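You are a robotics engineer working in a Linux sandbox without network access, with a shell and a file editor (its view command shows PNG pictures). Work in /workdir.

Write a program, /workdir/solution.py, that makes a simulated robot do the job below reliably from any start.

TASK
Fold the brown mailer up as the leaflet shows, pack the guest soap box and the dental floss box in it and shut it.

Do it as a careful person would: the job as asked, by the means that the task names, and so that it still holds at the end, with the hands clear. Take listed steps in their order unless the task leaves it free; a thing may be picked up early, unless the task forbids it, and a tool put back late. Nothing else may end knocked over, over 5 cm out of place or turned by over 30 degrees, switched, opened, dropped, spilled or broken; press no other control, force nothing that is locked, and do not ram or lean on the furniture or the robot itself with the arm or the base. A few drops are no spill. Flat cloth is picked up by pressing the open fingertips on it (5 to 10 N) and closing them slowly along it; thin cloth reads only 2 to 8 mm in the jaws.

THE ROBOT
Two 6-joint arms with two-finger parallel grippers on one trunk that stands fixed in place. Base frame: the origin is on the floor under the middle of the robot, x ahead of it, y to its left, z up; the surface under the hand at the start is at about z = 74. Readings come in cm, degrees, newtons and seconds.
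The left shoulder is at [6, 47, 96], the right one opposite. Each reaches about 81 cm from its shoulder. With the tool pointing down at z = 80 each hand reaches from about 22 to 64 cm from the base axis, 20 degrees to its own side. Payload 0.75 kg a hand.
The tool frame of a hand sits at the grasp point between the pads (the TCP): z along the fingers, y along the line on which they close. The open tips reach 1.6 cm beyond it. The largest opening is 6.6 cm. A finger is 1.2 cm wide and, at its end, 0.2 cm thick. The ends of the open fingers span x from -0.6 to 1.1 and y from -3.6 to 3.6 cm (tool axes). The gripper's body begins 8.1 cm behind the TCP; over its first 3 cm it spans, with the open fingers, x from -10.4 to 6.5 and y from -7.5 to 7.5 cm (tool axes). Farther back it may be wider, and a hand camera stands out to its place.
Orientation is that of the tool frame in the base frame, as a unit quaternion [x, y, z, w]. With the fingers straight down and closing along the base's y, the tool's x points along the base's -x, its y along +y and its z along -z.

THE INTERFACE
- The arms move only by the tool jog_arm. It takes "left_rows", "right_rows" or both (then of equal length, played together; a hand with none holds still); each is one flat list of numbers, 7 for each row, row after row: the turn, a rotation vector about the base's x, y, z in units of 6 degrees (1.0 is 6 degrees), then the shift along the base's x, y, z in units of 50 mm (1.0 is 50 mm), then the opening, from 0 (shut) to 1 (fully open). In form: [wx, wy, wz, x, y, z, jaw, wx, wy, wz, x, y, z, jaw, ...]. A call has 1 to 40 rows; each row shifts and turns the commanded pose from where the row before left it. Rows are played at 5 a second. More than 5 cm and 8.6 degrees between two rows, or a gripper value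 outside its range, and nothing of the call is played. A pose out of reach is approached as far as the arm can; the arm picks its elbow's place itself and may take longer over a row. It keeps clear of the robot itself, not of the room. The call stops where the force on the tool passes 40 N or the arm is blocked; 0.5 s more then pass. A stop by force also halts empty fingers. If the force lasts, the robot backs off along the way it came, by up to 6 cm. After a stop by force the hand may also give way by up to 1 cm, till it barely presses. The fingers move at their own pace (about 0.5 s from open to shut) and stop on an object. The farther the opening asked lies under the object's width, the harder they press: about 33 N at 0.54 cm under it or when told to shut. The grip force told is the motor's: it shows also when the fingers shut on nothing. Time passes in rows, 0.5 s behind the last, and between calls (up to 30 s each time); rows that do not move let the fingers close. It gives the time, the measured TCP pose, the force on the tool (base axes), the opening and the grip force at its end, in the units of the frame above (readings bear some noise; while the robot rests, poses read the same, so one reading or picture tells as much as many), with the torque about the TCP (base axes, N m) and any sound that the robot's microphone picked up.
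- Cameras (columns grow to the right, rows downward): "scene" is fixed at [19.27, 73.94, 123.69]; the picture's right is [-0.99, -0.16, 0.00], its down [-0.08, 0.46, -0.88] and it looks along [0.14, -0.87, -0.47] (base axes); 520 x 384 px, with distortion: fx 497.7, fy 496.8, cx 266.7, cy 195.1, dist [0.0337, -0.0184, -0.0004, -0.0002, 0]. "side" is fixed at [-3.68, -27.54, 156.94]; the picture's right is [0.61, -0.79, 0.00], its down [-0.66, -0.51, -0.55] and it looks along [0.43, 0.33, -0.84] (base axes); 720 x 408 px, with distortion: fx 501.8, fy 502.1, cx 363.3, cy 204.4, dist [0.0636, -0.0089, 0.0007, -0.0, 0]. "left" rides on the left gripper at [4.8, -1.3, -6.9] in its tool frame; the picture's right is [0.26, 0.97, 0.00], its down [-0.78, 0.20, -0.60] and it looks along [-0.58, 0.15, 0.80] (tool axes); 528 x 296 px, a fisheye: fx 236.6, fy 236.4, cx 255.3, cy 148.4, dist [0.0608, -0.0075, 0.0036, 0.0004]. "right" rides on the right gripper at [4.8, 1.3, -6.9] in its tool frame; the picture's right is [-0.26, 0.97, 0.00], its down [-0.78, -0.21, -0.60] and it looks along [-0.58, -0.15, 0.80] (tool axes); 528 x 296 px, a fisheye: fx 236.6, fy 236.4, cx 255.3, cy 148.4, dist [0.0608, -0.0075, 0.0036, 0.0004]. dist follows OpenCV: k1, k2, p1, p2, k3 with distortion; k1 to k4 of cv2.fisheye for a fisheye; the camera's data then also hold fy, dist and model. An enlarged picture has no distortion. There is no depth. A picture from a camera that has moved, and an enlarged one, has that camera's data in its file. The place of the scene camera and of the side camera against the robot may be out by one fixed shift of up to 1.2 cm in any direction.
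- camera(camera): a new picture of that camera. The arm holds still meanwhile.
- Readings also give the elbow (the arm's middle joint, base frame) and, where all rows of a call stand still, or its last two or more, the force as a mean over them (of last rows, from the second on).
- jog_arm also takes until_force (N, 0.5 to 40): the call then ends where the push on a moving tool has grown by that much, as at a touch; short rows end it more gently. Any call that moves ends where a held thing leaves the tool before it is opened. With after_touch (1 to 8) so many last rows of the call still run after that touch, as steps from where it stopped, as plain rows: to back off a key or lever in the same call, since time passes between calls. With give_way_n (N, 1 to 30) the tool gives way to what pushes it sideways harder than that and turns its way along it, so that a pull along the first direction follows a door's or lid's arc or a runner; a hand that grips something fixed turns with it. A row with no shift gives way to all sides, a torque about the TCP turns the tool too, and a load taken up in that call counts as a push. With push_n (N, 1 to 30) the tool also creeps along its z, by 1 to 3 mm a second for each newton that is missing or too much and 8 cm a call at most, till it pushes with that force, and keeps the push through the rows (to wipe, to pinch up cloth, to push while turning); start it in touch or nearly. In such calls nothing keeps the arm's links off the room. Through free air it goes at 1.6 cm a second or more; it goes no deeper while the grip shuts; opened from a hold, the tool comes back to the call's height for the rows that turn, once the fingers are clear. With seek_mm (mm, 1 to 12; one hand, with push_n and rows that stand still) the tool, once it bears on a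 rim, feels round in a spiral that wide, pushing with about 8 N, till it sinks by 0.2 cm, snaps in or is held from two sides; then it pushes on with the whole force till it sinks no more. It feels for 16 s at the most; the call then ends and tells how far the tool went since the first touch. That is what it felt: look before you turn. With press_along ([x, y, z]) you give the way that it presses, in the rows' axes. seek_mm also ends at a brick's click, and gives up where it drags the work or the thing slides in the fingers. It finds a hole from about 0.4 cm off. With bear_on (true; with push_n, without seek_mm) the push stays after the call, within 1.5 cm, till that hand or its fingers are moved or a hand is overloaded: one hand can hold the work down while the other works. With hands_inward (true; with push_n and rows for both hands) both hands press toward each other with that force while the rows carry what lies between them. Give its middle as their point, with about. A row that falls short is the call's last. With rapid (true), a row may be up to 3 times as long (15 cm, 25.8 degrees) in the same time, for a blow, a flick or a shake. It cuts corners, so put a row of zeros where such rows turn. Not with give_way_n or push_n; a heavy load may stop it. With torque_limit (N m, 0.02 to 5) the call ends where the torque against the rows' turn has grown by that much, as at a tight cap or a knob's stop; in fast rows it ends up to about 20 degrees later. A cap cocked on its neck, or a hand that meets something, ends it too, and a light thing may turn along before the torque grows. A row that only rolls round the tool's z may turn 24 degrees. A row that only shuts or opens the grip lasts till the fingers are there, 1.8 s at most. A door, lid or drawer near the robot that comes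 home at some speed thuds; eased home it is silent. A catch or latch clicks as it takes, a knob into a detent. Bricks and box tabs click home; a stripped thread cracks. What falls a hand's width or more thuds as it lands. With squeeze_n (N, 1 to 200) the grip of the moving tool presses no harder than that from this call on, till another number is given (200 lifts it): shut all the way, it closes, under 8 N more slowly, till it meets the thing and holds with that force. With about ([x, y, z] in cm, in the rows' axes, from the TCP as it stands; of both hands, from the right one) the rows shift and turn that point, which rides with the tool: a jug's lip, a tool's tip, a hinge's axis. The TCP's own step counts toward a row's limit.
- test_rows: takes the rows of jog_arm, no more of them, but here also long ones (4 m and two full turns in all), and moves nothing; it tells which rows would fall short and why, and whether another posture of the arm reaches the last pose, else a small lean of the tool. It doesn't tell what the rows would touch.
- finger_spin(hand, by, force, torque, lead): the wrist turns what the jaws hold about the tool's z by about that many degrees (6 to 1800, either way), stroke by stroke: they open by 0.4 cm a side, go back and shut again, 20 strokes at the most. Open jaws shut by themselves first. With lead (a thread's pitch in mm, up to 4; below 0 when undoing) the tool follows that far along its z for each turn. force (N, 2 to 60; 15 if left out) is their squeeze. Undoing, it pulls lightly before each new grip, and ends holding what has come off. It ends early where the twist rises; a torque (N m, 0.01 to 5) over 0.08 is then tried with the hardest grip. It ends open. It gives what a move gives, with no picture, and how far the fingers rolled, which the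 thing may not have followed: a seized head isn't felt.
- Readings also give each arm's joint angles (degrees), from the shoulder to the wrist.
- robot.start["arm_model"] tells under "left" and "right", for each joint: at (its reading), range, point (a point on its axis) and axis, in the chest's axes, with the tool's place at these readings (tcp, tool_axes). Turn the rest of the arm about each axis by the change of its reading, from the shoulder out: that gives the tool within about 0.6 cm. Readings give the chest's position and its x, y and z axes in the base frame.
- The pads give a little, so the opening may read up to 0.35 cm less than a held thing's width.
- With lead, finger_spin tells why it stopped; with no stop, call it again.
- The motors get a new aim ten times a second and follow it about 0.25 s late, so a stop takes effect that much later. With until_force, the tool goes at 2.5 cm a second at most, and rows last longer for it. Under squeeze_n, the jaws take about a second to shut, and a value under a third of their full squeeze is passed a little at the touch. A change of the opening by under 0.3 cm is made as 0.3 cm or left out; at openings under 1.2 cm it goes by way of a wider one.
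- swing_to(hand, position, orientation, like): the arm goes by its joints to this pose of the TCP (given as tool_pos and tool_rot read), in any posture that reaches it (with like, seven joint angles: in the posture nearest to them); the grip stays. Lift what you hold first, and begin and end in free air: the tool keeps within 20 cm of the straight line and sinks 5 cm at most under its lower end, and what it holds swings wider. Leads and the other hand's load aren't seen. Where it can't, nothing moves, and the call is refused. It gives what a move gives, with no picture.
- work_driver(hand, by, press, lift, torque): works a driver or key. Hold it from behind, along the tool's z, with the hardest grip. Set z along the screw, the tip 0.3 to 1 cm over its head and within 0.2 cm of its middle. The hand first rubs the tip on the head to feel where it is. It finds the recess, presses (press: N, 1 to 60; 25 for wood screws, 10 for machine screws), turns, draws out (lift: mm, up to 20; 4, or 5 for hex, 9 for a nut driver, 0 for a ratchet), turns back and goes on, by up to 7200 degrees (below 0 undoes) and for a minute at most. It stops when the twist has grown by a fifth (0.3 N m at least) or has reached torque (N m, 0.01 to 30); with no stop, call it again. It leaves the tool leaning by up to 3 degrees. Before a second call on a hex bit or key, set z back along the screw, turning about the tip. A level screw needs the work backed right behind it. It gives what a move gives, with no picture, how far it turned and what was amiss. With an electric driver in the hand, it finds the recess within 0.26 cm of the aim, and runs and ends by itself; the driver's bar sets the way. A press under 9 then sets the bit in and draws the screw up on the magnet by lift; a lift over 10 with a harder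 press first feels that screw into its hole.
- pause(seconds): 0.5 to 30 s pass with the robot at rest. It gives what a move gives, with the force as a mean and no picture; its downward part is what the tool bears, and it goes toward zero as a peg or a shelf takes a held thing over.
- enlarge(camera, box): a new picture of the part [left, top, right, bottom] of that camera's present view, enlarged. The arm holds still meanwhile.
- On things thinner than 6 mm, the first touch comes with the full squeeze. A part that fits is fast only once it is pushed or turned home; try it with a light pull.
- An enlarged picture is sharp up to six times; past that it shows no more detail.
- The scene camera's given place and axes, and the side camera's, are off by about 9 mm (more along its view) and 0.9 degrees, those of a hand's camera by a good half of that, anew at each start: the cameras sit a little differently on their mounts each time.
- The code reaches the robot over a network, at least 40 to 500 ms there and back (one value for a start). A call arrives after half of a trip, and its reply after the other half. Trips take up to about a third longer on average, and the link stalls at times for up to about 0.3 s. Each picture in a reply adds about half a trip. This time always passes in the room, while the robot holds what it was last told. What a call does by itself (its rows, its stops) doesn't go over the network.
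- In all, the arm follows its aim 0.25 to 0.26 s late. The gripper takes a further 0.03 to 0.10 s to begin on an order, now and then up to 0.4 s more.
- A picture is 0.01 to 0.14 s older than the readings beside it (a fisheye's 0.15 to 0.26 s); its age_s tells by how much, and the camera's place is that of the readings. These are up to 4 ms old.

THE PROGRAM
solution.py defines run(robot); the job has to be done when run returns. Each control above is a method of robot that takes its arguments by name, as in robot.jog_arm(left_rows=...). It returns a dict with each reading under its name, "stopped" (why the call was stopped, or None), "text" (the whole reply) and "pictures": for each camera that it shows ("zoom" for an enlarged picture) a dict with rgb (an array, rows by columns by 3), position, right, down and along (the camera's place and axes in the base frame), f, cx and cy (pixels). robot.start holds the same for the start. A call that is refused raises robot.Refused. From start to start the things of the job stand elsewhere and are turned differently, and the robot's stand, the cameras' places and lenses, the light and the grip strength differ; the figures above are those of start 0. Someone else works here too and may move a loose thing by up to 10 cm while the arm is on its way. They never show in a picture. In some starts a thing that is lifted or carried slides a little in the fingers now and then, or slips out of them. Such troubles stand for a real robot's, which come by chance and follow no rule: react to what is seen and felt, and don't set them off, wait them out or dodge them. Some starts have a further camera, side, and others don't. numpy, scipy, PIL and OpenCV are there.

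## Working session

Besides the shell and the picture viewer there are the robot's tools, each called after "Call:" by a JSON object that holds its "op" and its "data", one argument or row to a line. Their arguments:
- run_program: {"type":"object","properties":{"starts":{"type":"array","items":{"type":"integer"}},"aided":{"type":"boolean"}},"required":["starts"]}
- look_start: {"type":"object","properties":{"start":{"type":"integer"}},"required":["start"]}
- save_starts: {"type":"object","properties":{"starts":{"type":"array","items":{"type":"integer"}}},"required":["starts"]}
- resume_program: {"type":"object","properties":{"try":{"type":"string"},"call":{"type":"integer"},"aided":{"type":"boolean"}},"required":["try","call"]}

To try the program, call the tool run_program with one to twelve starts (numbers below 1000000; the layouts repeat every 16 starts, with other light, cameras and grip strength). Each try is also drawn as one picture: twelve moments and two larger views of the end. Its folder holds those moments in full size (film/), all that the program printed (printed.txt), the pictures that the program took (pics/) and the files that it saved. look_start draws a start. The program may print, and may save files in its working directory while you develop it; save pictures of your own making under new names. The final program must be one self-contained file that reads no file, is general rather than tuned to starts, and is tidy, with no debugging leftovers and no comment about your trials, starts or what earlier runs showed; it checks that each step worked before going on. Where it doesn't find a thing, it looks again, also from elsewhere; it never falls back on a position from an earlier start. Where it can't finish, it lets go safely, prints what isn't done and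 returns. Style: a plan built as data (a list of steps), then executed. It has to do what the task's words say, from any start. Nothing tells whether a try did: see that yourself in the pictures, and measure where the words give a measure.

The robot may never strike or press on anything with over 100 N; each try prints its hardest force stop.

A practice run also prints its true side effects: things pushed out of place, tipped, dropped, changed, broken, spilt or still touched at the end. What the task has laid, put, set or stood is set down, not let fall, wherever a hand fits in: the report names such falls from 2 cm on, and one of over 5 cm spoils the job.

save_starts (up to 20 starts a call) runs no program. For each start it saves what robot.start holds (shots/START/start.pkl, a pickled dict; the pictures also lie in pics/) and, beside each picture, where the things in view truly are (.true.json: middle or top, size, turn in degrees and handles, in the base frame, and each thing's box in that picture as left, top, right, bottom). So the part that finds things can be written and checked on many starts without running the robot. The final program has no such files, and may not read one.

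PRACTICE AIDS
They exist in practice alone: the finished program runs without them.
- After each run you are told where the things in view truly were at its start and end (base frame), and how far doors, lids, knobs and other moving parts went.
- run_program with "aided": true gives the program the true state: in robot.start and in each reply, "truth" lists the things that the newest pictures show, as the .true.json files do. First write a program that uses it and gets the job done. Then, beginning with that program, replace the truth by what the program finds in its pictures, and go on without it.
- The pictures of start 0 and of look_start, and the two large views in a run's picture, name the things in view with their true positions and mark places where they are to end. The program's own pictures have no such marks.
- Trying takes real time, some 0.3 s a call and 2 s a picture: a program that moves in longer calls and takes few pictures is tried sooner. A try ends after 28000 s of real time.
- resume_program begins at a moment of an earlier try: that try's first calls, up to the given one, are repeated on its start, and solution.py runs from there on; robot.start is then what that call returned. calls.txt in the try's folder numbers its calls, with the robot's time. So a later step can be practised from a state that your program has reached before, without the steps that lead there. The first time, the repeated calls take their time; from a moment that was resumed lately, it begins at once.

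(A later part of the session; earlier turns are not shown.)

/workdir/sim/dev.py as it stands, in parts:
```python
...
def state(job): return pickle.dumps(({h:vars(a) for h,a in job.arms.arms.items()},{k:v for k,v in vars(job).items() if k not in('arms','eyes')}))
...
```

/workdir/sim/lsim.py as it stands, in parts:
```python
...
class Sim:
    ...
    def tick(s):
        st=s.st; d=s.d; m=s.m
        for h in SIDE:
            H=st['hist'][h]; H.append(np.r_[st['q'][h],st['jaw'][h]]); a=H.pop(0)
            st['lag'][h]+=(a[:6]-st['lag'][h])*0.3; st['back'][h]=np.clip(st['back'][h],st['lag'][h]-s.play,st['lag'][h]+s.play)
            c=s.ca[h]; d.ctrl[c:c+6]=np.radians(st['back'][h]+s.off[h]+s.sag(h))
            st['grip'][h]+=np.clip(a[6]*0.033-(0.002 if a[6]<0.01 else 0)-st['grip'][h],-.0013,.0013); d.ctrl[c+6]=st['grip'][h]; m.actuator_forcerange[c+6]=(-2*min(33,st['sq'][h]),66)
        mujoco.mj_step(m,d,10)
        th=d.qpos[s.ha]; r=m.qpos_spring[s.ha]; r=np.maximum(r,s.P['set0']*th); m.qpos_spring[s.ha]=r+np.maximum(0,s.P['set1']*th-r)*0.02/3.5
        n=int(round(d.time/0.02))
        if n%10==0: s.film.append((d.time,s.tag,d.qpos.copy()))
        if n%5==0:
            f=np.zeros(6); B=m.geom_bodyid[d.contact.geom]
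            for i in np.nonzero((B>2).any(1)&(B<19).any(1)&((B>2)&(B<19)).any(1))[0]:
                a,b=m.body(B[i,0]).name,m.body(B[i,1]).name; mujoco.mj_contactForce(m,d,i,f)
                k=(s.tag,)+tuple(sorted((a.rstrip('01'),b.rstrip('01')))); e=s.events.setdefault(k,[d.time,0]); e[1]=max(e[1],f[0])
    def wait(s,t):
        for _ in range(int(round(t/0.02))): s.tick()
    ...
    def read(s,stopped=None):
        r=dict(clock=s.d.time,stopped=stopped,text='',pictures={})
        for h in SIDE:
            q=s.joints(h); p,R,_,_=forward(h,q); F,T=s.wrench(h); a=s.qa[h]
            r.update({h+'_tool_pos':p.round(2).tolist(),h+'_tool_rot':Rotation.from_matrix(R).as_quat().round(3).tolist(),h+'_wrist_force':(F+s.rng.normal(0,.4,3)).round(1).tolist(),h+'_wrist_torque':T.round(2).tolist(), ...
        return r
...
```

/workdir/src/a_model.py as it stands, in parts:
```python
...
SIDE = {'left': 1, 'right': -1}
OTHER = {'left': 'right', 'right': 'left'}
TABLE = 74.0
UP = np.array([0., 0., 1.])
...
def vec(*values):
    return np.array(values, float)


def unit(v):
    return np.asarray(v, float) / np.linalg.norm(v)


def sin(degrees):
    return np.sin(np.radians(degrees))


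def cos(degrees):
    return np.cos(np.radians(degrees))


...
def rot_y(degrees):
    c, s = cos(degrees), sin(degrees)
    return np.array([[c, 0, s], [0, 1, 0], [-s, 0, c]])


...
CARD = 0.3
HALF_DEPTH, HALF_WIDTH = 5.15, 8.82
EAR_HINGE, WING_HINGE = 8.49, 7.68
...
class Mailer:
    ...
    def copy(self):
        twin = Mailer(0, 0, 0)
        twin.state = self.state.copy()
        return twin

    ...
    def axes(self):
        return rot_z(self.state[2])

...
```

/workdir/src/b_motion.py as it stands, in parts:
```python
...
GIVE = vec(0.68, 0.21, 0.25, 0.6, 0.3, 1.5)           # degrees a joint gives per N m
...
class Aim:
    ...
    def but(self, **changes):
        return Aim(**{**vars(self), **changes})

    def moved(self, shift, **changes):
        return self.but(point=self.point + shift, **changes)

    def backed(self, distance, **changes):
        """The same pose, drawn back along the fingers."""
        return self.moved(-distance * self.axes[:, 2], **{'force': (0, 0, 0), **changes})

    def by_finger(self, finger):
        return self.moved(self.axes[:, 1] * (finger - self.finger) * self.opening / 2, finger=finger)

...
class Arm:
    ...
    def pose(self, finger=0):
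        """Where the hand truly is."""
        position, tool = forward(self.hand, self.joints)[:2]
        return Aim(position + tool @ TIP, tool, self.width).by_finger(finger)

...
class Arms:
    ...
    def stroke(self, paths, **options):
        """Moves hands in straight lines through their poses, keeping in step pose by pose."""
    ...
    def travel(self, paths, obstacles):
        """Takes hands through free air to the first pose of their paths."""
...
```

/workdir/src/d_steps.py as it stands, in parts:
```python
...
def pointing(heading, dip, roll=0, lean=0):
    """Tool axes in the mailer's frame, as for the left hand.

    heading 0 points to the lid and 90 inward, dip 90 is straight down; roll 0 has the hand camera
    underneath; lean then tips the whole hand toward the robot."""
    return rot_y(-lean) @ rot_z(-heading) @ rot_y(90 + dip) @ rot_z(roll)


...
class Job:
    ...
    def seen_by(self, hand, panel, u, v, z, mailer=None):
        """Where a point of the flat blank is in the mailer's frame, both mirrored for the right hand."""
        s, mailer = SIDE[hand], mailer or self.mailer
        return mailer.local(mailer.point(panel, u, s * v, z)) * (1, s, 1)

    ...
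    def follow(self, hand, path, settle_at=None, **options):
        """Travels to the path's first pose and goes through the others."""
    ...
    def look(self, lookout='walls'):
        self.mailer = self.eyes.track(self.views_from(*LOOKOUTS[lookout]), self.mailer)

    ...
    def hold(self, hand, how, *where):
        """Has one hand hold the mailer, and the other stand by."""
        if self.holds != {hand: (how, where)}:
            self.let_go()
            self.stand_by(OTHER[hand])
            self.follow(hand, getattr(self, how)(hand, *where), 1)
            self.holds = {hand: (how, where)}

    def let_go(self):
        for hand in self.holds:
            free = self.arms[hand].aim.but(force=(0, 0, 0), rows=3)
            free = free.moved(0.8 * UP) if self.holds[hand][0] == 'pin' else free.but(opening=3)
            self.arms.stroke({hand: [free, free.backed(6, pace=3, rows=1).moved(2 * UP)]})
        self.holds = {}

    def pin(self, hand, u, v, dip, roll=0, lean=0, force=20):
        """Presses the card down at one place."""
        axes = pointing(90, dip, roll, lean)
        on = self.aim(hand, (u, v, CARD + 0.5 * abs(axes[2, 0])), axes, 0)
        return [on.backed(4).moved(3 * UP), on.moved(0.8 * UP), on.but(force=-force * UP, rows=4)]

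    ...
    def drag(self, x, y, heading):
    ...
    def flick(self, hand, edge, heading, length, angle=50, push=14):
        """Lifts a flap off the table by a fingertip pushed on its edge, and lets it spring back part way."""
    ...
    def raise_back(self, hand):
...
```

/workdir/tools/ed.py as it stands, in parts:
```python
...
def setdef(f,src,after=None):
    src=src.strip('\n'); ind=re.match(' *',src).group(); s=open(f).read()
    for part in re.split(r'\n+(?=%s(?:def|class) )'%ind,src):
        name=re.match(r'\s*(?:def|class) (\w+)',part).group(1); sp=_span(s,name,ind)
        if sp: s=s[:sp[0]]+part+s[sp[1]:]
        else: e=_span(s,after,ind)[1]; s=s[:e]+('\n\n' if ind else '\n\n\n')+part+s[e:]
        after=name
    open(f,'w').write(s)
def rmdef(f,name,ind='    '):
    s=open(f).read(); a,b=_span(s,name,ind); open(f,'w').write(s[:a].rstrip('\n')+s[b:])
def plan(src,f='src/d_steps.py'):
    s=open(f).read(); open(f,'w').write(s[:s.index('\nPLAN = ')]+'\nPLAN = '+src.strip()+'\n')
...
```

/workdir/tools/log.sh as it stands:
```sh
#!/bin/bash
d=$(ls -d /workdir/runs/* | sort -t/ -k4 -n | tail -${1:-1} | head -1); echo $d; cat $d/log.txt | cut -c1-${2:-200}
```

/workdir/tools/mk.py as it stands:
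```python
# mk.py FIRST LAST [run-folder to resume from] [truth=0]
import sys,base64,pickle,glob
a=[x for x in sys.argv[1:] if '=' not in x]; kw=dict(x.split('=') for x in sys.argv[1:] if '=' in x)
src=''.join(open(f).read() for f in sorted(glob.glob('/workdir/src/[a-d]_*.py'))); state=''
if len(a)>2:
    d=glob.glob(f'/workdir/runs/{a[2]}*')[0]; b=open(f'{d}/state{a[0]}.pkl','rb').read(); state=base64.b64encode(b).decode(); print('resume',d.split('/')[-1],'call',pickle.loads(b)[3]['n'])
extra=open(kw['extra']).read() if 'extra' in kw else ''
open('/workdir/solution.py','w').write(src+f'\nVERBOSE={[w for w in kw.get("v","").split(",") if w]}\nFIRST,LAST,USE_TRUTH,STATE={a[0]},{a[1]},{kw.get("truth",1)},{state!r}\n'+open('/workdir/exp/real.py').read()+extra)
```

```bash
cd /workdir && sed -i 's/s.K=np.array(\[200,270,210,60,110,30.\])/s.K=np.array([84,270,210,90,150,30.])/' sim/lsim.py && tools/e <<'EOF'
sub(B,'GIVE = vec(0.29, 0.21, 0.25, 0.7, 0.4, 1.5) ','GIVE = vec(0.68, 0.21, 0.25, 0.6, 0.3, 1.5) ')
setdef(D,'''    def flick(self, hand, edge, heading, length, angle=50, push=14):
        """Lifts a flap off the table by a fingertip pushed on its edge, and lets it spring back part way."""
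        arm, held = self.arms[hand], self.arms[OTHER[hand]].aim
        touch = self.aim(hand, (*edge, 0), pointing(heading, 68, -90), 5.5, 1)
        ahead = unit(touch.axes[:, 2] * (1, 1, 0))

        def braced(path):
            self.arms.stroke({hand: path, OTHER[hand]: [held.but(force=held.force - 0.5 * aim.force * (1, 1, 0), rows=1)
                                                        for aim in path]})

        self.follow(hand, [touch.moved(-0.7 * ahead + lift * UP, rows=2) for lift in (3, 0.9, -0.4)], 1)
        touch = touch.moved((arm.pose(touch.finger).point - touch.point) * UP)
        braced([touch.but(force=3 * ahead - 5 * UP, rows=3), touch.but(force=push * ahead - 4 * UP, rows=5)])
        touch = touch.but(point=arm.pose(touch.finger).point)
        path = []
        for a in np.linspace(0, angle, 8)[1:]:
            along = ahead * cos(a) - UP * sin(a)
            path.append(touch.moved(length * (ahead - along), force=push * along, pace=0.5))
        braced(path + [path[-1].but(rows=6), path[3], path[3].moved(-1.5 * ahead, force=(0, 0, 0), rows=3)])
''')
EOF
cat > exp/x3.py <<'EOF'

def tf(self,hand,pin,edge,heading,length,angle,push):
    self.hold(OTHER[hand],'pin',*pin); self.look(); self.flick(hand,edge,heading,length,angle,push); self.arms.wait(1)
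Job.tflick=tf
PLAN=PLAN[:2]+[('tflick',h,*a) for h,p in(('left',15),('right',11)) for a in(((7.5,4,60,0,0,20),(7.5,13.2),90,4.7,50,p),((-2.6,4,60,0,0,20),(-2.6,20.85),90,9,42,p))]
EOF
python3 tools/mk.py 2 5 019_start1 extra=exp/x3.py v=flick
```

```text
resume 019_start1 call 38
```

Call:
{"op": "resume_program", "data": {
  "try": "019_start1",
  "call": 38,
  "aided": true
}}

```text
start 1: the program ran to its end; ended at 147 s after 73 calls; force stops 0; side effects: order box is still touched; picture: runs/024_start1/film.png
truly, at the start (base frame, cm): brown mailer middle [32.8, 1.0, 74.1], turned -114.0 degrees; guest soap box middle [45.9, 35.8, 74.9], turned 141.0 degrees; brown mailer inside top [33.2, 0.8, 74.3], turned -114.0 degrees; dental floss box middle [29.4, -27.3, 74.8], turned 27.0 degrees; brown mailer left front ear middle [30.0, 14.0, 74.1], turned to -0.0 degrees (shut 90.0, open 0.0); brown mailer left outer wall middle [37.7, 11.7, 74.1], turned to -0.0 degrees (shut 90.0, open 0.0); brown mailer right wall top middle [26.6, -12.7, 74.1], turned to -0.0 degrees (shut 90.0, open 0.0); brown mailer left wall top middle [39.0, 14.6, 74.1], turned to -0.0 degrees (shut 90.0, open 0.0); brown mailer right inner wall middle [25.3, -15.5, 74.1], turned to -0.0 degrees (shut 90.0, open 0.0); brown mailer right outer wall middle [27.9, -9.7, 74.1], turned to -0.0 degrees (shut 90.0, open 0.0); brown mailer left inner wall middle [40.3, 17.5, 74.1], turned to -0.0 degrees (shut 90.0, open 0.0); brown mailer right front ear middle [21.1, -5.5, 74.1], turned to -0.0 degrees (shut 90.0, open 0.0); brown mailer right back ear middle [35.5, -12.1, 74.1], turned to 0.0 degrees (shut 90.0, open 0.0); brown mailer front wall middle [25.5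, 4.3, 74.1], turned to 0.0 degrees (shut 90.0, open 0.0); brown mailer left back ear middle [44.4, 7.5, 74.1], turned to 0.0 degrees (shut 90.0, open 0.0); brown mailer right lid wing middle [43.3, -14.6, 74.1], turned to 0.0 degrees (shut 90.0, open 0.0)
truly, at the end (base frame, cm): brown mailer middle [33.0, -0.8, 74.1], turned -95.0 degrees; guest soap box middle [45.9, 35.8, 74.9], turned 141.0 degrees; brown mailer inside top [33.4, -0.8, 74.3], turned -95.0 degrees; dental floss box middle [29.4, -27.3, 74.8], turned 27.0 degrees; brown mailer right inner wall middle [31.5, -18.9, 74.2], turned to 0.0 degrees (shut 90.0, open 0.0); brown mailer front wall middle [25.0, -0.1, 74.2], turned to 0.0 degrees (shut 90.0, open 0.0); brown mailer left outer wall middle [34.0, 10.9, 74.1], turned to 0.0 degrees (shut 90.0, open 0.0); brown mailer right wall top middle [31.7, -15.7, 74.2], turned to -0.0 degrees (shut 90.0, open 0.0); brown mailer left front ear middle [26.0, 10.6, 74.2], turned to 0.0 degrees (shut 90.0, open 0.0); brown mailer right outer wall middle [32.0, -12.5, 74.2], turned to 0.0 degrees (shut 90.0, open 0.0); brown mailer left wall top middle [34.3, 14.1, 74.2], turned to 0.7 degrees (shut 90.0, open 0.0); brown mailer right front ear middle [24.2, -10.8, 74.2], turned to 0.0 degrees (shut 90.0, open 0.0); brown mailer back wall middle [41.0, -1.5, 74.2], turned to 0.0 degrees (shut 90.0, open 0.0); brown mailer left back ear middle [41.8, 9.1, 74.7], turned to 15.2 degrees (shut 90.0, open 0.0); brown mailer left inner wall middle [34.5, 17.2, 74.5], turned to 6.2 degrees (shut 90.0, open 0.0); brown mailer right back ear middle [40.0, -12.2, 74.2], turned to 0.0 degrees (shut 90.0, open 0.0)
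truly, parts that move: brown mailer left front ear turns from 90 (shut) to 0 (open) degrees: -0 at the start, -0 to -0 on the way, 0 at the end; brown mailer left outer wall turns from 90 (shut) to 0 (open) degrees: -0 at the start, -0 to -0 on the way, 0 at the end; brown mailer right wall top turns from 90 (shut) to 0 (open) degrees: -0 at the start, -0 to -0 on the way, -0 at the end; brown mailer left wall top turns from 90 (shut) to 0 (open) degrees: -0 at the start, -0 to 0.7 on the way, 0.7 at the end; brown mailer right inner wall turns from 90 (shut) to 0 (open) degrees: -0 at the start, -0 to -0 on the way, 0 at the end; brown mailer right outer wall turns from 90 (shut) to 0 (open) degrees: -0 at the start, -0 to -0 on the way, 0 at the end; brown mailer left inner wall turns from 90 (shut) to 0 (open) degrees: -0 at the start, -0 to 6.2 on the way, 6.2 at the end; brown mailer right front ear turns from 90 (shut) to 0 (open) degrees: -0 at the start, -0 to -0 on the way, 0 at the end
```

```bash
cd /workdir && tools/log.sh 1 | grep -v "1.35\]\|0.9\] d"
```

```text
/workdir/runs/024_start1
2 ('tflick', 'left', (7.5, 4, 60, 0, 0, 20), (7.5, 13.2), 90, 4.7, 50, 15) t=39 call 39
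      r aim [ 7.5  -4.    0.55] d [-0.18 -0.23  0.09] F [-7. -9. 27.] 0.0
   look c47 M 33.2 -0.7 -6.0 |  
      err M -0.1 0.2 -0.5 | 
      l aim [ 7.5 13.9 -0.4] d [-0.01 -0.09  0.56] F [-11.   9.  12.] 5.48
      l aim [ 7.5  13.2   0.16] d [-0.05 -0.03  0.39] F [-5. 16. -1.] 5.64
      r aim [ 8.01 -4.58  0.55] d [-0.09 -0.2   0.1 ] F [ -6. -13.  26.] 0.0
      l aim [ 7.45 14.09  2.79] d [-0.01  0.24 -0.29] F [ 8. -6. -6.] 5.48
      r aim [ 8.01 -4.58  0.55] d [-0.07 -0.08  0.12] F [-6. -7. 26.] 0.0
   wait c55 M 33.1 -0.6 -6.0 | lbe=15 
3 ('tflick', 'left', (-2.6, 4, 60, 0, 0, 20), (-2.6, 20.85), 90, 9, 42, 15) t=63 call 56
      r aim [ 8.36 -7.56  8.55] d [-0.05 -0.28 -0.18] F [ 6.  6. -6.] 0.0
      r aim [-2.6  -4.    0.55] d [-0.15 -0.15  0.13] F [-3. -9. 28.] 0.0
   look c65 M 33.1 -0.6 -6.0 |  
      err M -0.2 0.2 -0.4 | 
      l aim [-2.6  21.55  0.9 ] d [-0.1   0.16 -0.03] F [ 2. -0.  3.] 5.48
      l aim [-2.6  21.55 -0.4 ] d [-0.18  0.16  0.55] F [-9. 11. 29.] 5.48
      l aim [-2.6  20.85  0.15] d [-0.2  -0.07  0.25] F [ 1. 12. -2.] 5.67
      r aim [-2.48 -4.13  0.55] d [-0.11 -0.08  0.14] F [ -5. -15.  27.] 0.0
      l aim [-2.8  21.5   4.06] d [-0.17 -0.01 -0.04] F [ 6. -5. -5.] 5.48
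      r aim [-2.48 -4.13  0.55] d [-0.14  0.07  0.16] F [-3. -5. 24.] 0.0
   wait c72 M 33.1 -0.4 -5.0 | li=6 
4 ('tflick', 'right', (7.5, 4, 60, 0, 0, 20), (7.5, 13.2), 90, 4.7, 50, 11) t=90 call 73
      r aim [-2.48 -7.13  8.55] d [-0.12  0.08  0.05] F [ 4.  6. -5.] 0.0
      l aim [7.5  4.   0.55] d [-0.25  0.19  0.11] F [-1.  6. 29.] 0.0
   look c83 M 33.0 -0.6 -5.0 |  
      err M -0.1 0.1 -0.5 | 
      r aim [  7.5 -13.9  -0.4] d [-0.03 -0.11  0.56] F [-11. -12.  19.] 5.54
      r aim [  7.5  -13.2    0.16] d [-1.12  1.68  0.67] F [-1. -1. -1.] 5.51
      l aim [7.59 3.96 0.55] d [-0.21  0.14  0.11] F [-4. 11. 27.] 0.0
      r aim [  6.38 -12.45   3.08] d [-0.21  0.11 -0.05] F [ 6.  6. -5.] 5.51
      l aim [7.59 3.96 0.55] d [-0.18  0.1   0.11] F [-8.  9. 27.] 0.0
   wait c91 M 33.0 -0.7 -5.0 |  
5 ('tflick', 'right', (-2.6, 4, 60, 0, 0, 20), (-2.6, 20.85), 90, 9, 42, 11) t=119 call 92
      l aim [7.64 6.96 8.55] d [-0.2  -0.03 -0.27] F [ 8. -7. -5.] 0.0
      l aim [-2.6   4.    0.55] d [-0.05  0.22  0.12] F [-3.  8. 29.] 0.0
   look c101 M 33.0 -0.7 -5.0 |  
      err M -0.1 0.1 -0.3 | 
      r aim [ -2.6  -21.55   0.9 ] d [-0.1  -0.23  0.08] F [2. 1. 2.] 5.51
      r aim [ -2.6  -21.55   0.9 ] d [-0.07 -0.13 -0.12] F [-4. -4.  3.] 5.51
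      r aim [ -2.6  -21.55  -0.4 ] d [0.03 0.04 0.55] F [-14. -17.  31.] 5.59
      r aim [ -2.6  -20.85   0.15] d [-0.14  1.17  0.57] F [-2. -1. -2.] 5.51
      l aim [-2.6   4.16  0.55] d [-0.    0.15  0.13] F [-5. 14. 28.] 0.0
      r aim [ -2.74 -20.4    4.38] d [-0.1   0.08  0.04] F [ 6.  6. -4.] 5.51
      l aim [-2.6   4.16  0.55] d [0.   0.12 0.12] F [-4.  8. 29.] 0.0
   wait c109 M 33.0 -0.8 -5.0 |  
   end c111 M 33.0 -0.8 -5.0 |  
```

```bash
cd /workdir && tools/e <<'EOF'
setdef(D,'''    def flick(self, hand, edge, heading, length, angle=50, push=14):
        """Lifts a flap off the table by a fingertip pushed on its edge, and lets it spring back part way."""
        held = self.arms[OTHER[hand]].aim
        touch = self.aim(hand, (*edge, 0.15), pointing(heading, 68, -90), 5.5, 1)
        ahead = unit(touch.axes[:, 2] * (1, 1, 0))

        def braced(path):
            self.arms.stroke({hand: path, OTHER[hand]: [held.but(force=held.force - 0.5 * aim.force * (1, 1, 0), rows=1)
                                                        for aim in path]})

        before = touch.moved(-0.6 * ahead)
        self.follow(hand, [before.moved(3 * UP), before.moved(0.8 * UP)], 1)
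        braced([before.but(force=-7 * UP, rows=3), touch.but(force=5 * ahead - 7 * UP, rows=3),
                touch.but(force=push * ahead - 6 * UP, rows=5)])
        touch = touch.moved((self.arms[hand].pose(touch.finger).point - touch.point) * (1, 1, 0))
        path = []
        for a in np.linspace(0, angle, 8)[1:]:
            along = ahead * cos(a) - UP * sin(a)
            path.append(touch.moved(length * (ahead - along), force=push * along, pace=0.5))
        braced(path + [path[-1].but(rows=8), path[3], path[3].moved(-1.5 * ahead, force=(0, 0, 0), rows=3)])
''')
sub(D,"self.flick(hand, (-2.6, 20.85), 90, 9, angle=42)","self.flick(hand, (-2.6, 20.85), 90, 5.55)")
EOF
sed -i 's/90,9,42,p/90,5.55,50,p/; s/(.right.,11)/("right",13)/' exp/x3.py
python3 tools/mk.py 2 5 019_start1 extra=exp/x3.py v=flick
```

```text
resume 019_start1 call 38
```

Call:
{"op": "resume_program", "data": {
  "try": "019_start1",
  "call": 38,
  "aided": true
}}

```text
start 1: the program ran to its end; ended at 146 s after 70 calls; force stops 0; side effects: order box is still touched; picture: runs/025_start1/film.png
truly, at the start (base frame, cm): brown mailer middle [32.8, 1.0, 74.1], turned -114.0 degrees; guest soap box middle [45.9, 35.8, 74.9], turned 141.0 degrees; brown mailer inside top [33.2, 0.8, 74.3], turned -114.0 degrees; dental floss box middle [29.4, -27.3, 74.8], turned 27.0 degrees; brown mailer left front ear middle [30.0, 14.0, 74.1], turned to -0.0 degrees (shut 90.0, open 0.0); brown mailer left outer wall middle [37.7, 11.7, 74.1], turned to -0.0 degrees (shut 90.0, open 0.0); brown mailer right wall top middle [26.6, -12.7, 74.1], turned to -0.0 degrees (shut 90.0, open 0.0); brown mailer left wall top middle [39.0, 14.6, 74.1], turned to -0.0 degrees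 (shut 90.0, open 0.0); brown mailer right inner wall middle [25.3, -15.5, 74.1], turned to -0.0 degrees (shut 90.0, open 0.0); brown mailer right outer wall middle [27.9, -9.7, 74.1], turned to -0.0 degrees (shut 90.0, open 0.0); brown mailer left inner wall middle [40.3, 17.5, 74.1], turned to -0.0 degrees (shut 90.0, open 0.0); brown mailer right front ear middle [21.1, -5.5, 74.1], turned to -0.0 degrees (shut 90.0, open 0.0); brown mailer right back ear middle [35.5, -12.1, 74.1], turned to 0.0 degrees (shut 90.0, open 0.0); brown mailer front wall middle [25.5, 4.3, 74.1], turned to 0.0 degrees (shut 90.0, open 0.0); brown mailer left back ear middle [44.4, 7.5, 74.1], turned to 0.0 degrees (shut 90.0, open 0.0); brown mailer right lid wing middle [43.3, -14.6, 74.1], turned to 0.0 degrees (shut 90.0, open 0.0)
truly, at the end (base frame, cm): brown mailer middle [33.1, -0.6, 74.1], turned -96.0 degrees; guest soap box middle [45.9, 35.8, 74.9], turned 141.0 degrees; brown mailer inside top [33.5, -0.7, 74.3], turned -96.0 degrees; dental floss box middle [29.4, -27.3, 74.8], turned 27.0 degrees; brown mailer right inner wall middle [31.3, -18.6, 74.9], turned to 12.9 degrees (shut 90.0, open 0.0); brown mailer right wall top middle [31.6, -15.5, 74.2], turned to 0.7 degrees (shut 90.0, open 0.0); brown mailer front wall middle [25.1, 0.2, 74.2], turned to 0.0 degrees (shut 90.0, open 0.0); brown mailer left outer wall middle [34.3, 11.1, 74.2], turned to 0.0 degrees (shut 90.0, open 0.0); brown mailer left front ear middle [26.3, 10.8, 74.2], turned to 0.0 degrees (shut 90.0, open 0.0); brown mailer right outer wall middle [31.9, -12.3, 74.2], turned to 0.7 degrees (shut 90.0, open 0.0); brown mailer left wall top middle [34.6, 14.3, 74.2], turned to 0.6 degrees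 (shut 90.0, open 0.0); brown mailer back wall middle [41.1, -1.4, 74.1], turned to -0.0 degrees (shut 90.0, open 0.0); brown mailer right front ear middle [24.2, -10.5, 74.2], turned to 0.0 degrees (shut 90.0, open 0.0); brown mailer left back ear middle [42.0, 9.2, 74.7], turned to 13.4 degrees (shut 90.0, open 0.0); brown mailer left inner wall middle [34.9, 17.4, 74.7], turned to 11.2 degrees (shut 90.0, open 0.0); brown mailer right back ear middle [39.9, -12.0, 74.8], turned to 17.6 degrees (shut 90.0, open 0.0)
truly, parts that move: brown mailer left front ear turns from 90 (shut) to 0 (open) degrees: -0 at the start, -0 to -0 on the way, 0 at the end; brown mailer left outer wall turns from 90 (shut) to 0 (open) degrees: -0 at the start, -0 to 0.1 on the way, 0 at the end; brown mailer right wall top turns from 90 (shut) to 0 (open) degrees: -0 at the start, -0 to 0.7 on the way, 0.7 at the end; brown mailer left wall top turns from 90 (shut) to 0 (open) degrees: -0 at the start, -0 to 0.6 on the way, 0.6 at the end; brown mailer right inner wall turns from 90 (shut) to 0 (open) degrees: -0 at the start, -0 to 12.9 on the way, 12.9 at the end; brown mailer right outer wall turns from 90 (shut) to 0 (open) degrees: -0 at the start, -0 to 0.7 on the way, 0.7 at the end; brown mailer left inner wall turns from 90 (shut) to 0 (open) degrees: -0 at the start, -0 to 11.2 on the way, 11.2 at the end; brown mailer right front ear turns from 90 (shut) to 0 (open) degrees: -0 at the start, -0 to -0 on the way, 0 at the end
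```

```bash
cd /workdir && tools/log.sh 1 | grep -v "1.35\]\|0.95\] d\|0.55\] d\|8.55\]\|look\|err"
```

```text
/workdir/runs/025_start1
2 ('tflick', 'left', (7.5, 4, 60, 0, 0, 20), (7.5, 13.2), 90, 4.7, 50, 15) t=39 call 39
      l aim [ 7.5  13.2   0.15] d [-0.05  0.    0.05] F [-6. 18.  8.] 5.59
      l aim [ 7.45 14.13  2.4 ] d [-0.04 -0.06 -0.26] F [ 9. -6. -5.] 5.48
   wait c54 M 33.2 -0.6 -6.0 | lbe=13 
3 ('tflick', 'left', (-2.6, 4, 60, 0, 0, 20), (-2.6, 20.85), 90, 5.55, 50, 15) t=63 call 55
      l aim [-2.6  20.85  0.15] d [-0.25 -0.    0.01] F [-5. 17. 11.] 5.64
      l aim [-2.85 21.67  2.8 ] d [-0.21  0.13  0.05] F [ 6. -3. -5.] 5.48
   wait c71 M 33.2 -0.4 -6.0 | li=11 
4 ('tflick', 'right', (7.5, 4, 60, 0, 0, 20), (7.5, 13.2), 90, 4.7, 50, 13) t=90 call 72
      r aim [  7.5  -13.2    0.15] d [-0.33 -0.02  0.04] F [ -5. -13.   7.] 5.62
      r aim [  7.17 -14.14   2.4 ] d [-0.18 -0.15  0.04] F [ 8.  6. -4.] 5.51
   wait c88 M 33.1 -0.6 -6.0 | rbe=18 
5 ('tflick', 'right', (-2.6, 4, 60, 0, 0, 20), (-2.6, 20.85), 90, 5.55, 50, 13) t=118 call 89
      r aim [ -2.6  -20.85   0.15] d [0.06 0.11 0.03] F [ -6. -17.  11.] 5.7
      r aim [ -2.54 -21.57   2.8 ] d [0.17 0.18 0.24] F [ 5.  4. -5.] 5.51
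   wait c106 M 33.1 -0.6 -6.0 | ri=13 
   end c108 M 33.1 -0.6 -6.0 |  
```

```bash
cd /workdir && python3 - <<'EOF'
s=open('sim/lsim.py').read()
s=s.replace("th=d.qpos[s.ha]; r=m.qpos_spring[s.ha];","th=(d.qpos[s.ha]-0.2)*1.09; r=m.qpos_spring[s.ha];")
open('sim/lsim.py','w').write(s)
EOF
tools/e <<'EOF'
rmdef(D,'twist_ear',ind='    ')
setdef(D,'''    def flick_wing(self, hand):
        self.hold(OTHER[hand], 'pin', 15, 3, 60)
        self.look()
        self.flick(hand, (16.6, 12.58), 90, 4.9)
        self.mailer[hand + ' wing'] = 14
''',after='flick_ear')
rmdef(D,'flick_ear',ind='    ')
setdef(D,'''    def behind_back(self, hand, angle, radius, v=6.5, behind=0.15, **more):
        """A fingertip, coming from the side, behind the back wall or the lid in line with it."""
        point = vec(HALF_DEPTH, v, CARD / 2) + rot_y(-angle) @ (radius, 0, -behind)
        point[2] = max(point[2], 0.3)
        axes = pointing(90, np.interp(angle, (0, 50, 100, 140), (34, 27, 27, 32)),
                        np.interp(angle, (10, 90, 140), (-90, -10, 15)))
        return self.aim(hand, point, axes, 6.6, 1, **more)
''',after='flick_wing')
setdef(D,'''    def lift_back(self, hand):
        self.hold(OTHER[hand], 'pin', -3.2, 4, 55)
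        self.look()
        at = partial(self.behind_back, hand)
        path = [at(0, 11.6, 13.6).moved(3 * UP), at(0, 11.6, 13.4), at(0, 11.6, 11.5, pace=1), at(3, 11.3, 8.7, pace=1),
                at(14, 11, 8.3, pace=0.7), at(20, 10), at(40, 8), at(65, 7.5), at(92, 7)]
        self.follow(hand, path, 1)
        self.arms.wait(2)
        self.arms.stroke({hand: [at(60, 7.5), at(35, 8.5), at(25, 9), at(25, 9, 15, pace=3)]})
        self.mailer['back'] = 38
''',after='behind_back')
setdef(D,'''    def raise_back(self, hand):
        self.hold(OTHER[hand], 'pin', -3.4, 7.2, 38, 0, 0, 24, 60)
        self.look()
        at, start = partial(self.behind_back, hand), self.mailer['back']
        path = [at(start, 8, 17, 1.5).moved(2 * UP), at(start, 8, 14, 1.5), at(start, 8, behind=1.5)]
        path += [at(angle, np.interp(angle, (65, 95), (7.5, 4.6)), 7.2, pace=0.7) for angle in np.linspace(start + 15, 125, 8)]
        path += [at(145, 4.6, 7.2, force=(-4, 0, -6), rows=5)]
        self.follow(hand, path, 1)
        self.arms.wait(9)
        self.arms.stroke({hand: [at(angle, 4.8) for angle in (125, 100, 80)] + [at(62, 7), at(62, 7, 16, pace=3)]})
        self.mailer['back'] = 80
''')
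sub(D,"def pin(self, hand, u, v, dip, roll=0, lean=0, force=20):","def pin(self, hand, u, v, dip, roll=0, lean=0, force=20, heading=90):")
sub(D,"axes = pointing(90, dip, roll, lean)\n        on","axes = pointing(heading, dip, roll, lean)\n        on")
sub(M,"import cv2\n","from functools import partial\n\nimport cv2\n")
plan('''[('survey',), ('drag', 33, -2, 0), ('flick_wing', 'left'), ('lift_back', 'left'), ('drag', 40.5, 0, 0), ('raise_back', 'left'),
        ('flick_front', 'left'), ('raise_front', 'left'),
        ('fold_ear', 'right', 'front'), ('fold_ear', 'right', 'back'), ('fold_ear', 'left', 'front'), ('fold_ear', 'left', 'back'),
        ('flick_side', 'left', 'clamp', 'front'), ('roll_side', 'left', 'clamp', 'front'),
        ('flick_side', 'right', 'clamp', 'side'), ('roll_side', 'right', 'clamp', 'side')]''')
EOF
export OMP_NUM_THREADS=1; time python3 sim/dev.py 0 15 | cut -c1-330
```

```text
0 ('survey',) t=1 M 33.0 -0.0 0 | 
     
1 ('drag', 33, -2, 0) t=11 M 32.9 -1.4 -1 | 
     max   |     R back ear/Rf 4N@8; L back ear/Lf 6N@8
2 ('flick_wing', 'left') t=34 M 33.0 -1.3 -1 | lw=28
     max  lw=58 |     lid/Rf 17N@17; Lf/world 13N@26; L wing/Lf 25N@27
3 ('lift_back', 'left') t=62 M 33.0 -1.6 -4 | back=5 lid=46 lw=35
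     max  back=34 lid=92 lw=73 |     lid/Rf 10N@35; bottom/Rf 13N@43; Lf/world 6N@50; L wing/Lf 7N@53; R wing/R_hand 4N@56
4 ('drag', 40.5, 0, 0) t=74 M 40.1 -0.2 1 | back=4 lid=44 lw=35
     max   |     bottom/Rf 11N@62; R back ear/Rf 11N@70; L back ear/Lf 7N@71
5 ('raise_back', 'left') t=110 M 41.2 -0.5 -6 | back=4 lid=44 lw=68
     max  back=27 lw=133 |     bottom/Rf 16N@82; Lf/world 43N@88; L wing/Lf 3N@88; front/Lf 7N@97
6 ('flick_front', 'left') t=138 M 41.6 -0.7 -8 | front=17 back=5 lid=45 lw=68
     max  front=41 |     bottom/Rf 16N@110; Lf/world 20N@130; front/Lf 15N@131
7 ('raise_front', 'left') t=169 M 41.7 -0.7 -9 | front=80 back=5 lid=45 lw=68
     max  front=139 |     bottom/Rf 15N@139; front/Lf 56N@153
8 ('fold_ear', 'right', 'front') t=204 M 41.4 -1.1 -9 | front=81 back=4 lid=45 lw=68 rfe=83
     max  front=90 rfe=140 |     bottom/Rf 13N@169; bottom/Lf 14N@183; R front ear/Rf 14N@190; front/Rf 14N@194
FAILED Bumped('stopped in row 1 (right hand): the force on the tool passed its limit')
9 ('fold_ear', 'right', 'back') t=211 M 41.4 -1.1 -9 | front=81 back=4 lid=45 lw=68 rfe=83
     max   |     bottom/Lf 12N@204; R_hand/world 260N@209; STOP/stopped in row 1 (R hand): t 40N@210
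10 ('fold_ear', 'left', 'front') t=242 M 41.5 -0.9 -9 | front=81 back=5 lid=45 lfe=83 lw=68 rfe=82
     max  front=90 lfe=140 |     R_hand/world 4N@211; bottom/Lf 6N@211; bottom/Rf 24N@223; L front ear/Lf 10N@228; front/Rf 1N@229; front/Lf 8N@232
FAILED Bumped('stopped in row 2 (left hand): the force on the tool passed its limit')
11 ('fold_ear', 'left', 'back') t=248 M 41.5 -0.9 -9 | front=81 back=4 lid=45 lfe=83 lw=68 rfe=82
     max   |     bottom/Rf 16N@242; L_hand/world 15N@247; STOP/stopped in row 2 (L hand): th 40N@247
12 ('flick_side', 'left', 'clamp', 'front') t=276 M 40.9 -0.9 -7 | front=79 back=4 lid=44 lfe=82 lw=68 lo=9 rbe=4 rfe=82 ro=4
     max  lo=32 |     L_hand/world 3N@248; bottom/Rf 6N@248; front/Rf 60N@257; Lf/world 24N@267; L inner/Lf 10N@269; L top/Lf 2N@270
13 ('roll_side', 'left', 'clamp', 'front') t=299 M 40.3 -2.7 -7 | front=75 back=6 lid=43 lfe=83 lw=68 lo=57 lt=12 li=4 rbe=6 rfe=82 ro=5
     max  lfe=117 lo=96 lt=24 li=13 rbe=15 ro=16 |     front/Rf 150N@276; L inner/Lf 3N@285; L top/Lf 9N@287; bottom/Rf 141N@287; L outer/Lf 28N@288; L inner/L_hand 9N@290; L front ear/Lf 16N@296
14 ('flick_side', 'right', 'clamp', 'side') t=323 M 41.2 -6.4 3 | front=82 back=5 lid=45 lfe=83 lw=68 lo=63 lt=18 li=14 rfe=82
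     max  lo=90 ro=9 rt=10 ri=10 |     front/Rf 15N@299; L inner/Lf 2N@299; L top/Lf 2N@305; L inner/L_hand 3N@306; Rf/world 27N@314; R inner/Rf 1N@316
15 ('roll_side', 'right', 'clamp', 'side') t=348 M 41.2 -6.5 3 | front=82 back=4 lid=45 lfe=84 lw=68 lo=64 lt=16 li=12 rfe=83
     max   |     L inner/L_hand 0N@323; L inner/Lf 0N@323; floss/R_hand 10N@333; R front ear/Rf 2N@338
real	0m34.677s
user	0m34.444s
sys	0m0.128s
```

```bash
cd /workdir && export OMP_NUM_THREADS=1; python3 sim/dev.py 3 3 save=0 tr=1,49,56,2 | cut -c1-200
```

```text
3 ('lift_back', 'left') t=65 M 32.9 -1.5 -2 | back=37 lid=-4 lw=27
     max  back=88 lid=11 lw=38 |     lid/Rf 10N@35; bottom/Rf 12N@45; Lf/world 3N@52; L wing/Lf 3N@55; Lf/lid 3N@58; R wing/R_hand 0N@59
49.0 (5.36 18.20 8.22) (0.62 14.60 11.08) M 32.8 -1.4 -2 |  
49.4 (7.76 17.05 6.30) (4.32 12.88 10.10) M 32.8 -1.4 -2 |  
49.8 (11.08 15.64 4.60) (9.12 11.30 9.17) M 32.8 -1.4 -2 |  
50.2 (15.24 14.04 3.44) (14.73 10.09 8.71) M 32.8 -1.4 -2 |  
50.6 (16.83 13.56 3.04) (16.78 9.82 8.48) M 32.8 -1.4 -2 |  
51.0 (16.84 13.53 3.01) (16.80 9.80 8.46) M 32.8 -1.4 -2 |  
51.4 (16.86 13.51 1.15) (16.81 9.80 6.62) M 32.8 -1.4 -2 |  
51.8 (16.98 13.44 0.14) (16.95 9.73 5.60) M 32.8 -1.4 -2 |  
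52.6 (16.80 13.54 0.15) (16.74 9.80 5.58) M 32.8 -1.4 -2 |  
53.4 (16.83 13.29 0.57) (16.80 9.61 6.04) M 32.8 -1.4 -2 |  
53.8 (16.94 13.17 0.80) (16.91 9.50 6.28) M 32.8 -1.4 -2 |  
54.2 (17.04 12.88 0.91) (17.01 9.23 6.41) M 32.8 -1.4 -2 |  
54.6 (16.82 11.01 0.52) (16.78 7.31 5.98) M 32.8 -1.4 -2 |  
55.0 (16.68 9.26 0.68) (16.64 5.60 6.18) M 32.8 -1.4 -2 |  
55.4 (16.35 8.66 1.27) (16.13 5.05 6.79) M 32.8 -1.4 -2 | back=3 lw=33 
55.8 (16.17 8.60 2.22) (15.74 5.09 7.80) M 32.8 -1.4 -2 | back=7 lw=34 
```

```bash
cd /workdir && tools/e <<'EOF'
setdef(D,'''def slide_in(start, distance):
    """A fingertip is set on the table and slid ahead along it."""
    ahead = unit(start.axes[:, 2] * (1, 1, 0))
    start = start.but(point=(*start.point[:2], TABLE + 0.15))
    return [start.moved(3 * UP), start.moved(0.9 * UP), start.but(force=-5 * UP, rows=3),
            start.moved(distance * ahead, force=4 * ahead - 3 * UP, pace=0.7)]
''',after='pointing')
setdef(D,'''    def lift_back(self, hand):
        self.hold(OTHER[hand], 'pin', -3.2, 4, 55)
        self.look()
        at = partial(self.behind_back, hand)
        path = slide_in(at(0, 8.4, 12.6), 3.2)
        path += [at(4, 8.3, 8.6, pace=0.7), at(15, 8.2, 8.2, pace=0.7), at(24, 7.8), at(45, 7.5), at(70, 7.3), at(92, 7)]
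        self.follow(hand, path, 1)
        self.arms.wait(2)
        self.arms.stroke({hand: [at(60, 7.5), at(35, 8.5), at(25, 9), at(25, 9, 15, pace=3)]})
        self.mailer['back'] = 38
''')
EOF
export OMP_NUM_THREADS=1; python3 sim/dev.py 0 5 seeds=8 | cut -c1-250; python3 sim/dev.py 0 7 | cut -c1-330 | tail -10
```

```text
FAILED Bumped('stopped in row 7 (right hand): the force on the tool passed its limit')
FAILED Bumped('stopped in row 8 (right hand): the force on the tool passed its limit')
FAILED Bumped('stopped in row 8 (right hand): the force on the tool passed its limit')
FAILED Bumped('stopped in row 7 (right hand): the force on the tool passed its limit')
1 k0.63 f1.09 c0.39 t0.68 M 32.3 -1.5 4 | back=47 lid=-3 lw=19 4/STOP/stopped in row 8 (right
2 k0.54 f0.89 c0.55 t0.43 M 39.9 0.0 1 | back=80 lw=25 
3 k0.48 f0.87 c0.55 t0.57 M 31.9 -1.9 7 | back=47 lid=-4 lw=25 4/STOP/stopped in row 7 (right
4 k0.78 f0.95 c0.59 t0.42 M 39.6 0.0 1 | back=80 lw=19 
5 k0.73 f1.04 c0.48 t0.49 M 39.8 0.1 0 | back=80 lw=23 
6 k0.64 f0.90 c0.44 t0.51 M 31.7 -2.1 9 | back=46 lid=-5 lw=22 4/STOP/stopped in row 7 (right
7 k0.67 f1.07 c0.54 t0.47 M 39.7 -0.0 0 | back=80 lw=18 
8 k0.56 f1.10 c0.43 t0.64 M 33.2 -1.5 -3 | back=44 lid=21 lw=69 4/STOP/stopped in row 8 (right 5/right_hand/tuck
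3 ('lift_back', 'left') t=64 M 33.3 -1.7 -6 | back=22 lid=16 lw=42
     max  back=65 lid=48 lw=87 |     lid/Rf 10N@35; bottom/Rf 12N@43; Lf/world 8N@53; L wing/Lf 7N@54; R wing/R_hand 0N@58
4 ('drag', 40.5, 0, 0) t=76 M 39.9 -0.1 0 | back=23 lid=17 lw=42
     max   |     bottom/Rf 11N@64; R outer/Rf 12N@72; L outer/Lf 10N@72
5 ('raise_back', 'left') t=110 M 40.2 0.1 -1 | back=33 lid=32 lw=66
     max  back=80 lid=72 lw=134 |     bottom/Rf 17N@82; L wing/Lf 32N@88; Lf/lid 1N@92; L front ear/Lf 7N@98; front/Lf 3N@98
6 ('flick_front', 'left') t=138 M 40.9 0.0 -5 | front=16 back=33 lid=32 lw=67
     max  front=39 |     bottom/Rf 16N@110; Lf/world 38N@129; front/Lf 15N@130
7 ('raise_front', 'left') t=170 M 41.2 -0.1 -7 | front=80 back=32 lid=32 lw=67
     max  front=139 |     bottom/Rf 13N@138; front/Lf 55N@154
```

```bash
cd /workdir && export OMP_NUM_THREADS=1; python3 sim/dev.py 0 3 tr=1,51.5,59,2 | cut -c1-200 | sed 's/) (.*) M/) M/' | tail -19
```

```text
     max  back=65 lid=48 lw=87 |     lid/Rf 10N@35; bottom/Rf 12N@43; Lf/world 8N@53; L wing/Lf 7N@54; R wing/R_hand 0N@58
51.6 (13.50 12.67 1.08) M 32.8 -1.4 -2 | lw=27 
52.4 (13.43 12.77 0.49) M 32.8 -1.4 -2 | lw=27 
52.8 (13.47 12.76 0.14) M 32.8 -1.4 -2 | lw=27 
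53.2 (13.85 11.62 0.14) M 32.8 -1.4 -2 | lw=27 
53.6 (13.25 9.56 0.14) M 32.8 -1.4 -2 | lw=27 
54.0 (13.03 8.66 0.21) M 32.8 -1.4 -2 | lw=28 
54.4 (13.18 8.53 1.16) M 32.8 -1.4 -2 | back=5 lw=35 
54.8 (13.06 8.43 2.09) M 32.8 -1.4 -2 | back=11 lw=40 
55.2 (12.73 8.35 3.11) M 33.0 -1.5 -3 | back=17 lw=49 
55.6 (12.10 8.34 4.30) M 33.0 -1.5 -4 | back=25 lid=6 lw=51 
56.0 (11.18 8.37 5.47) M 33.0 -1.5 -4 | back=34 lid=10 lw=51 
56.4 (9.96 8.39 6.38) M 33.0 -1.5 -4 | back=42 lid=20 lw=52 
56.8 (8.66 8.36 7.00) M 33.0 -1.5 -4 | back=50 lid=28 lw=57 
57.2 (7.42 8.32 7.13) M 33.0 -1.5 -4 | back=55 lid=42 lw=63 
57.6 (5.98 8.20 7.22) M 33.0 -1.5 -4 | back=64 lid=48 lw=77 
58.0 (5.97 8.20 7.22) M 33.0 -1.5 -4 | back=64 lid=47 lw=77 
58.4 (5.96 8.20 7.22) M 33.0 -1.5 -4 | back=64 lid=47 lw=77 
58.8 (5.95 8.20 7.21) M 33.0 -1.5 -4 | back=64 lid=47 lw=77 
```

```bash
cd /workdir && tools/e <<'EOF'
setdef(D,'''    def lift_back(self, hand):
        self.hold(OTHER[hand], 'pin', -3.2, 4, 55)
        self.look()
        wing, shape = hand + ' wing', self.mailer.copy()
        shape['lid'] = 0

        def at(back, bend, opening, radius=2.2, **more):
            shape['back'], shape[wing] = back, bend
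            point = self.seen_by(hand, wing, 15.8, WING_HINGE + radius, 0, shape)
            return self.aim(hand, point, pointing(90, np.interp(back, (0, 60), (42, 25)), -90, back), opening, 1, **more)

        path = slide_in(at(0, 0, 5, 5.8), 2.2)
        path += [at(0, 30, 4, pace=0.6), at(0, 42, 0, rows=4), at(0, 42, 0, rows=2)]
        arc = [at(back, np.interp(back, (0, 60), (42, 25)), 0) for back in (15, 30, 45, 60, 75, 90)]
        self.follow(hand, path + arc, 1)
        self.arms.wait(2)
        free = arc[2].by_finger(0).but(opening=4, rows=3)
        self.arms.stroke({hand: [arc[4], arc[3], arc[2], free, free.backed(5)]})
        self.mailer['back'], self.mailer[wing] = 40, 20
''')
setdef(D,'''    def drag(self, x, y, heading):
        self.let_go()
        self.look()
        spot = (8, 10.6, CARD + 0.2) if self.mailer['back'] < 10 else (0, 12, CARD + 0.2)
        start, shape = self.mailer.state[:3], self.mailer.copy()
        paths = {}
        for hand in SIDE:
            path = []
            for part in np.linspace(0, 1, 5):
                shape.state[:3] = start + part * (vec(x, y, heading) - start)
                path.append(self.aim(hand, spot, pointing(95, 65), 0, force=-5 * UP, mailer=shape, pace=1, rows=2))
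            path[1:] = [b.but(force=b.force + 3 * unit(b.point - a.point + 1e-9)) for a, b in zip(path, path[1:])]
            paths[hand] = [path[0].moved(lift * UP, force=(0, 0, 0)) for lift in (3, 0.8)] + path \\
                + [path[-1].but(force=-5 * UP)] + [path[-1].moved(lift * UP, force=(0, 0, 0), pace=3) for lift in (0.8, 4)]
        self.travel(paths)
        self.mailer = shape
        self.arms.stroke({hand: path[1:] for hand, path in paths.items()})
''')
EOF
export OMP_NUM_THREADS=1; python3 sim/dev.py 0 5 seeds=8 | cut -c1-250; python3 sim/dev.py 0 15 | cut -c1-330 | tail -26
```

```text
FAILED Bumped('stopped in row 4 (right hand): the force on the tool passed its limit')
FAILED Bumped('stopped in row 7 (right hand): the force on the tool passed its limit')
FAILED Bumped('stopped in row 8 (right hand): the force on the tool passed its limit')
1 k0.63 f1.09 c0.39 t0.68 M 39.7 -0.4 1 | back=23 lid=14 lw=23 5/STOP/stopped in row 4 (right
2 k0.54 f0.89 c0.55 t0.43 M 40.3 -0.3 2 | back=37 lid=58 lw=30 
3 k0.48 f0.87 c0.55 t0.57 M 31.4 -4.1 12 | back=47 lid=12 lw=24 4/STOP/stopped in row 7 (right
4 k0.78 f0.95 c0.59 t0.42 M 40.6 0.1 1 | back=41 lid=59 lw=19 
5 k0.73 f1.04 c0.48 t0.49 M 41.0 -0.6 -4 | back=70 lid=19 lw=21 
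6 k0.64 f0.90 c0.44 t0.51 M 40.1 -0.1 0 | back=73 lid=19 lw=17 
7 k0.67 f1.07 c0.54 t0.47 M 40.1 -0.3 1 | back=38 lid=63 lw=26 
8 k0.56 f1.10 c0.43 t0.64 M 32.7 -3.9 12 | back=55 lid=20 lw=22 4/STOP/stopped in row 8 (right
     max  back=62 lid=43 lw=42 |     lid/Rf 10N@34; bottom/Rf 48N@45; Lf/world 22N@55; L wing/Lf 86N@56
4 ('drag', 40.5, 0, 0) t=80 M 40.4 -0.1 -0 | back=19 lid=13 lw=24
     max   |     bottom/Rf 10N@68; L outer/Lf 13N@76; R outer/Rf 13N@76
5 ('raise_back', 'left') t=115 M 40.4 0.1 0 | back=78 lid=18 lw=23
     max  back=136 lid=32 |     bottom/Rf 17N@87; L wing/Lf 6N@97; Lf/lid 10N@98; back/Lf 32N@100; R wing/R_hand 1N@112; L back ear/Lf 0N@113
6 ('flick_front', 'left') t=147 M 41.1 -0.1 -5 | front=19 back=79 lid=19 lw=24
     max  front=45 |     bottom/Rf 15N@115; Lf/world 18N@138; front/Lf 16N@139
7 ('raise_front', 'left') t=179 M 42.2 -0.5 -10 | front=83 back=79 lid=19 lw=24
     max  front=139 |     bottom/Rf 15N@147; front/Lf 59N@163
8 ('fold_ear', 'right', 'front') t=215 M 41.9 -0.6 -9 | front=80 back=79 lid=19 lw=24 rfe=83
     max  rfe=140 |     bottom/Rf 11N@179; front/Lf 8N@193; bottom/Lf 17N@195; R front ear/Rf 16N@202; front/Rf 21N@206
9 ('fold_ear', 'right', 'back') t=236 M 41.9 -0.6 -9 | front=80 back=78 lid=19 lw=24 rbe=83 rfe=83
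     max  rbe=140 |     bottom/Lf 13N@216; front/Lf 0N@216; R back ear/Rf 9N@223; back/Rf 9N@226
10 ('fold_ear', 'left', 'front') t=268 M 41.7 -0.5 -9 | front=81 back=79 lid=19 lfe=83 lw=24 rbe=82 rfe=82
     max  front=90 lfe=140 |     bottom/Lf 13N@236; front/Lf 6N@236; bottom/Rf 18N@249; L front ear/Lf 6N@255
11 ('fold_ear', 'left', 'back') t=288 M 41.8 -0.6 -9 | front=82 back=78 lid=19 lbe=83 lfe=83 lw=24 rbe=82 rfe=82
     max  lbe=140 |     bottom/Rf 15N@268; L back ear/Lf 23N@274; back/Lf 19N@278
12 ('flick_side', 'left', 'clamp', 'front') t=318 M 40.6 -1.9 -4 | front=72 back=77 lid=17 lbe=82 lfe=82 lw=24 lo=-12 lt=-4 li=-3 rbe=82 rfe=82 ro=12
     max  li=12 ro=21 |     bottom/Rf 57N@288; front/Rf 73N@298; L inner/Lf 16N@306; Lf/world 25N@309
13 ('roll_side', 'left', 'clamp', 'front') t=342 M 40.6 -2.9 -8 | front=68 back=75 lid=17 lbe=83 lfe=83 lw=23 lo=62 lt=20 li=6 rbe=82 rfe=82
     max  front=83 lbe=111 lfe=116 lo=99 lt=35 ro=13 |     front/Rf 181N@318; bottom/Rf 166N@318; L inner/Lf 5N@329; L top/Lf 17N@330; L outer/Lf 19N@330
FAILED Bumped('stopped in row 1 (left hand): the force on the tool passed its limit')
14 ('flick_side', 'right', 'clamp', 'side') t=351 M 44.2 -5.5 -17 | front=79 back=79 lid=19 lbe=85 lfe=85 lw=23 lo=73 lt=28 li=50 rbe=82 rfe=82
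     max  lbe=114 lo=83 lt=59 li=62 |     L inner/Lf 19N@342; front/Rf 6N@342; L outer/Lf 36N@348; STOP/stopped in row 1 (L hand): th 40N@350; front/Lf 1N@350; L front ear/Lf 1N@350
15 ('roll_side', 'right', 'clamp', 'side') t=380 M 44.4 -4.8 -11 | front=82 back=78 lid=19 lbe=83 lfe=83 lw=23 lo=53 lt=29 li=50 rbe=82 rfe=83
     max  lo=73 |     L outer/Lf 6N@351; front/Lf 0N@351; R front ear/Rf 2N@370; R_hand/tuck 1N@371
```

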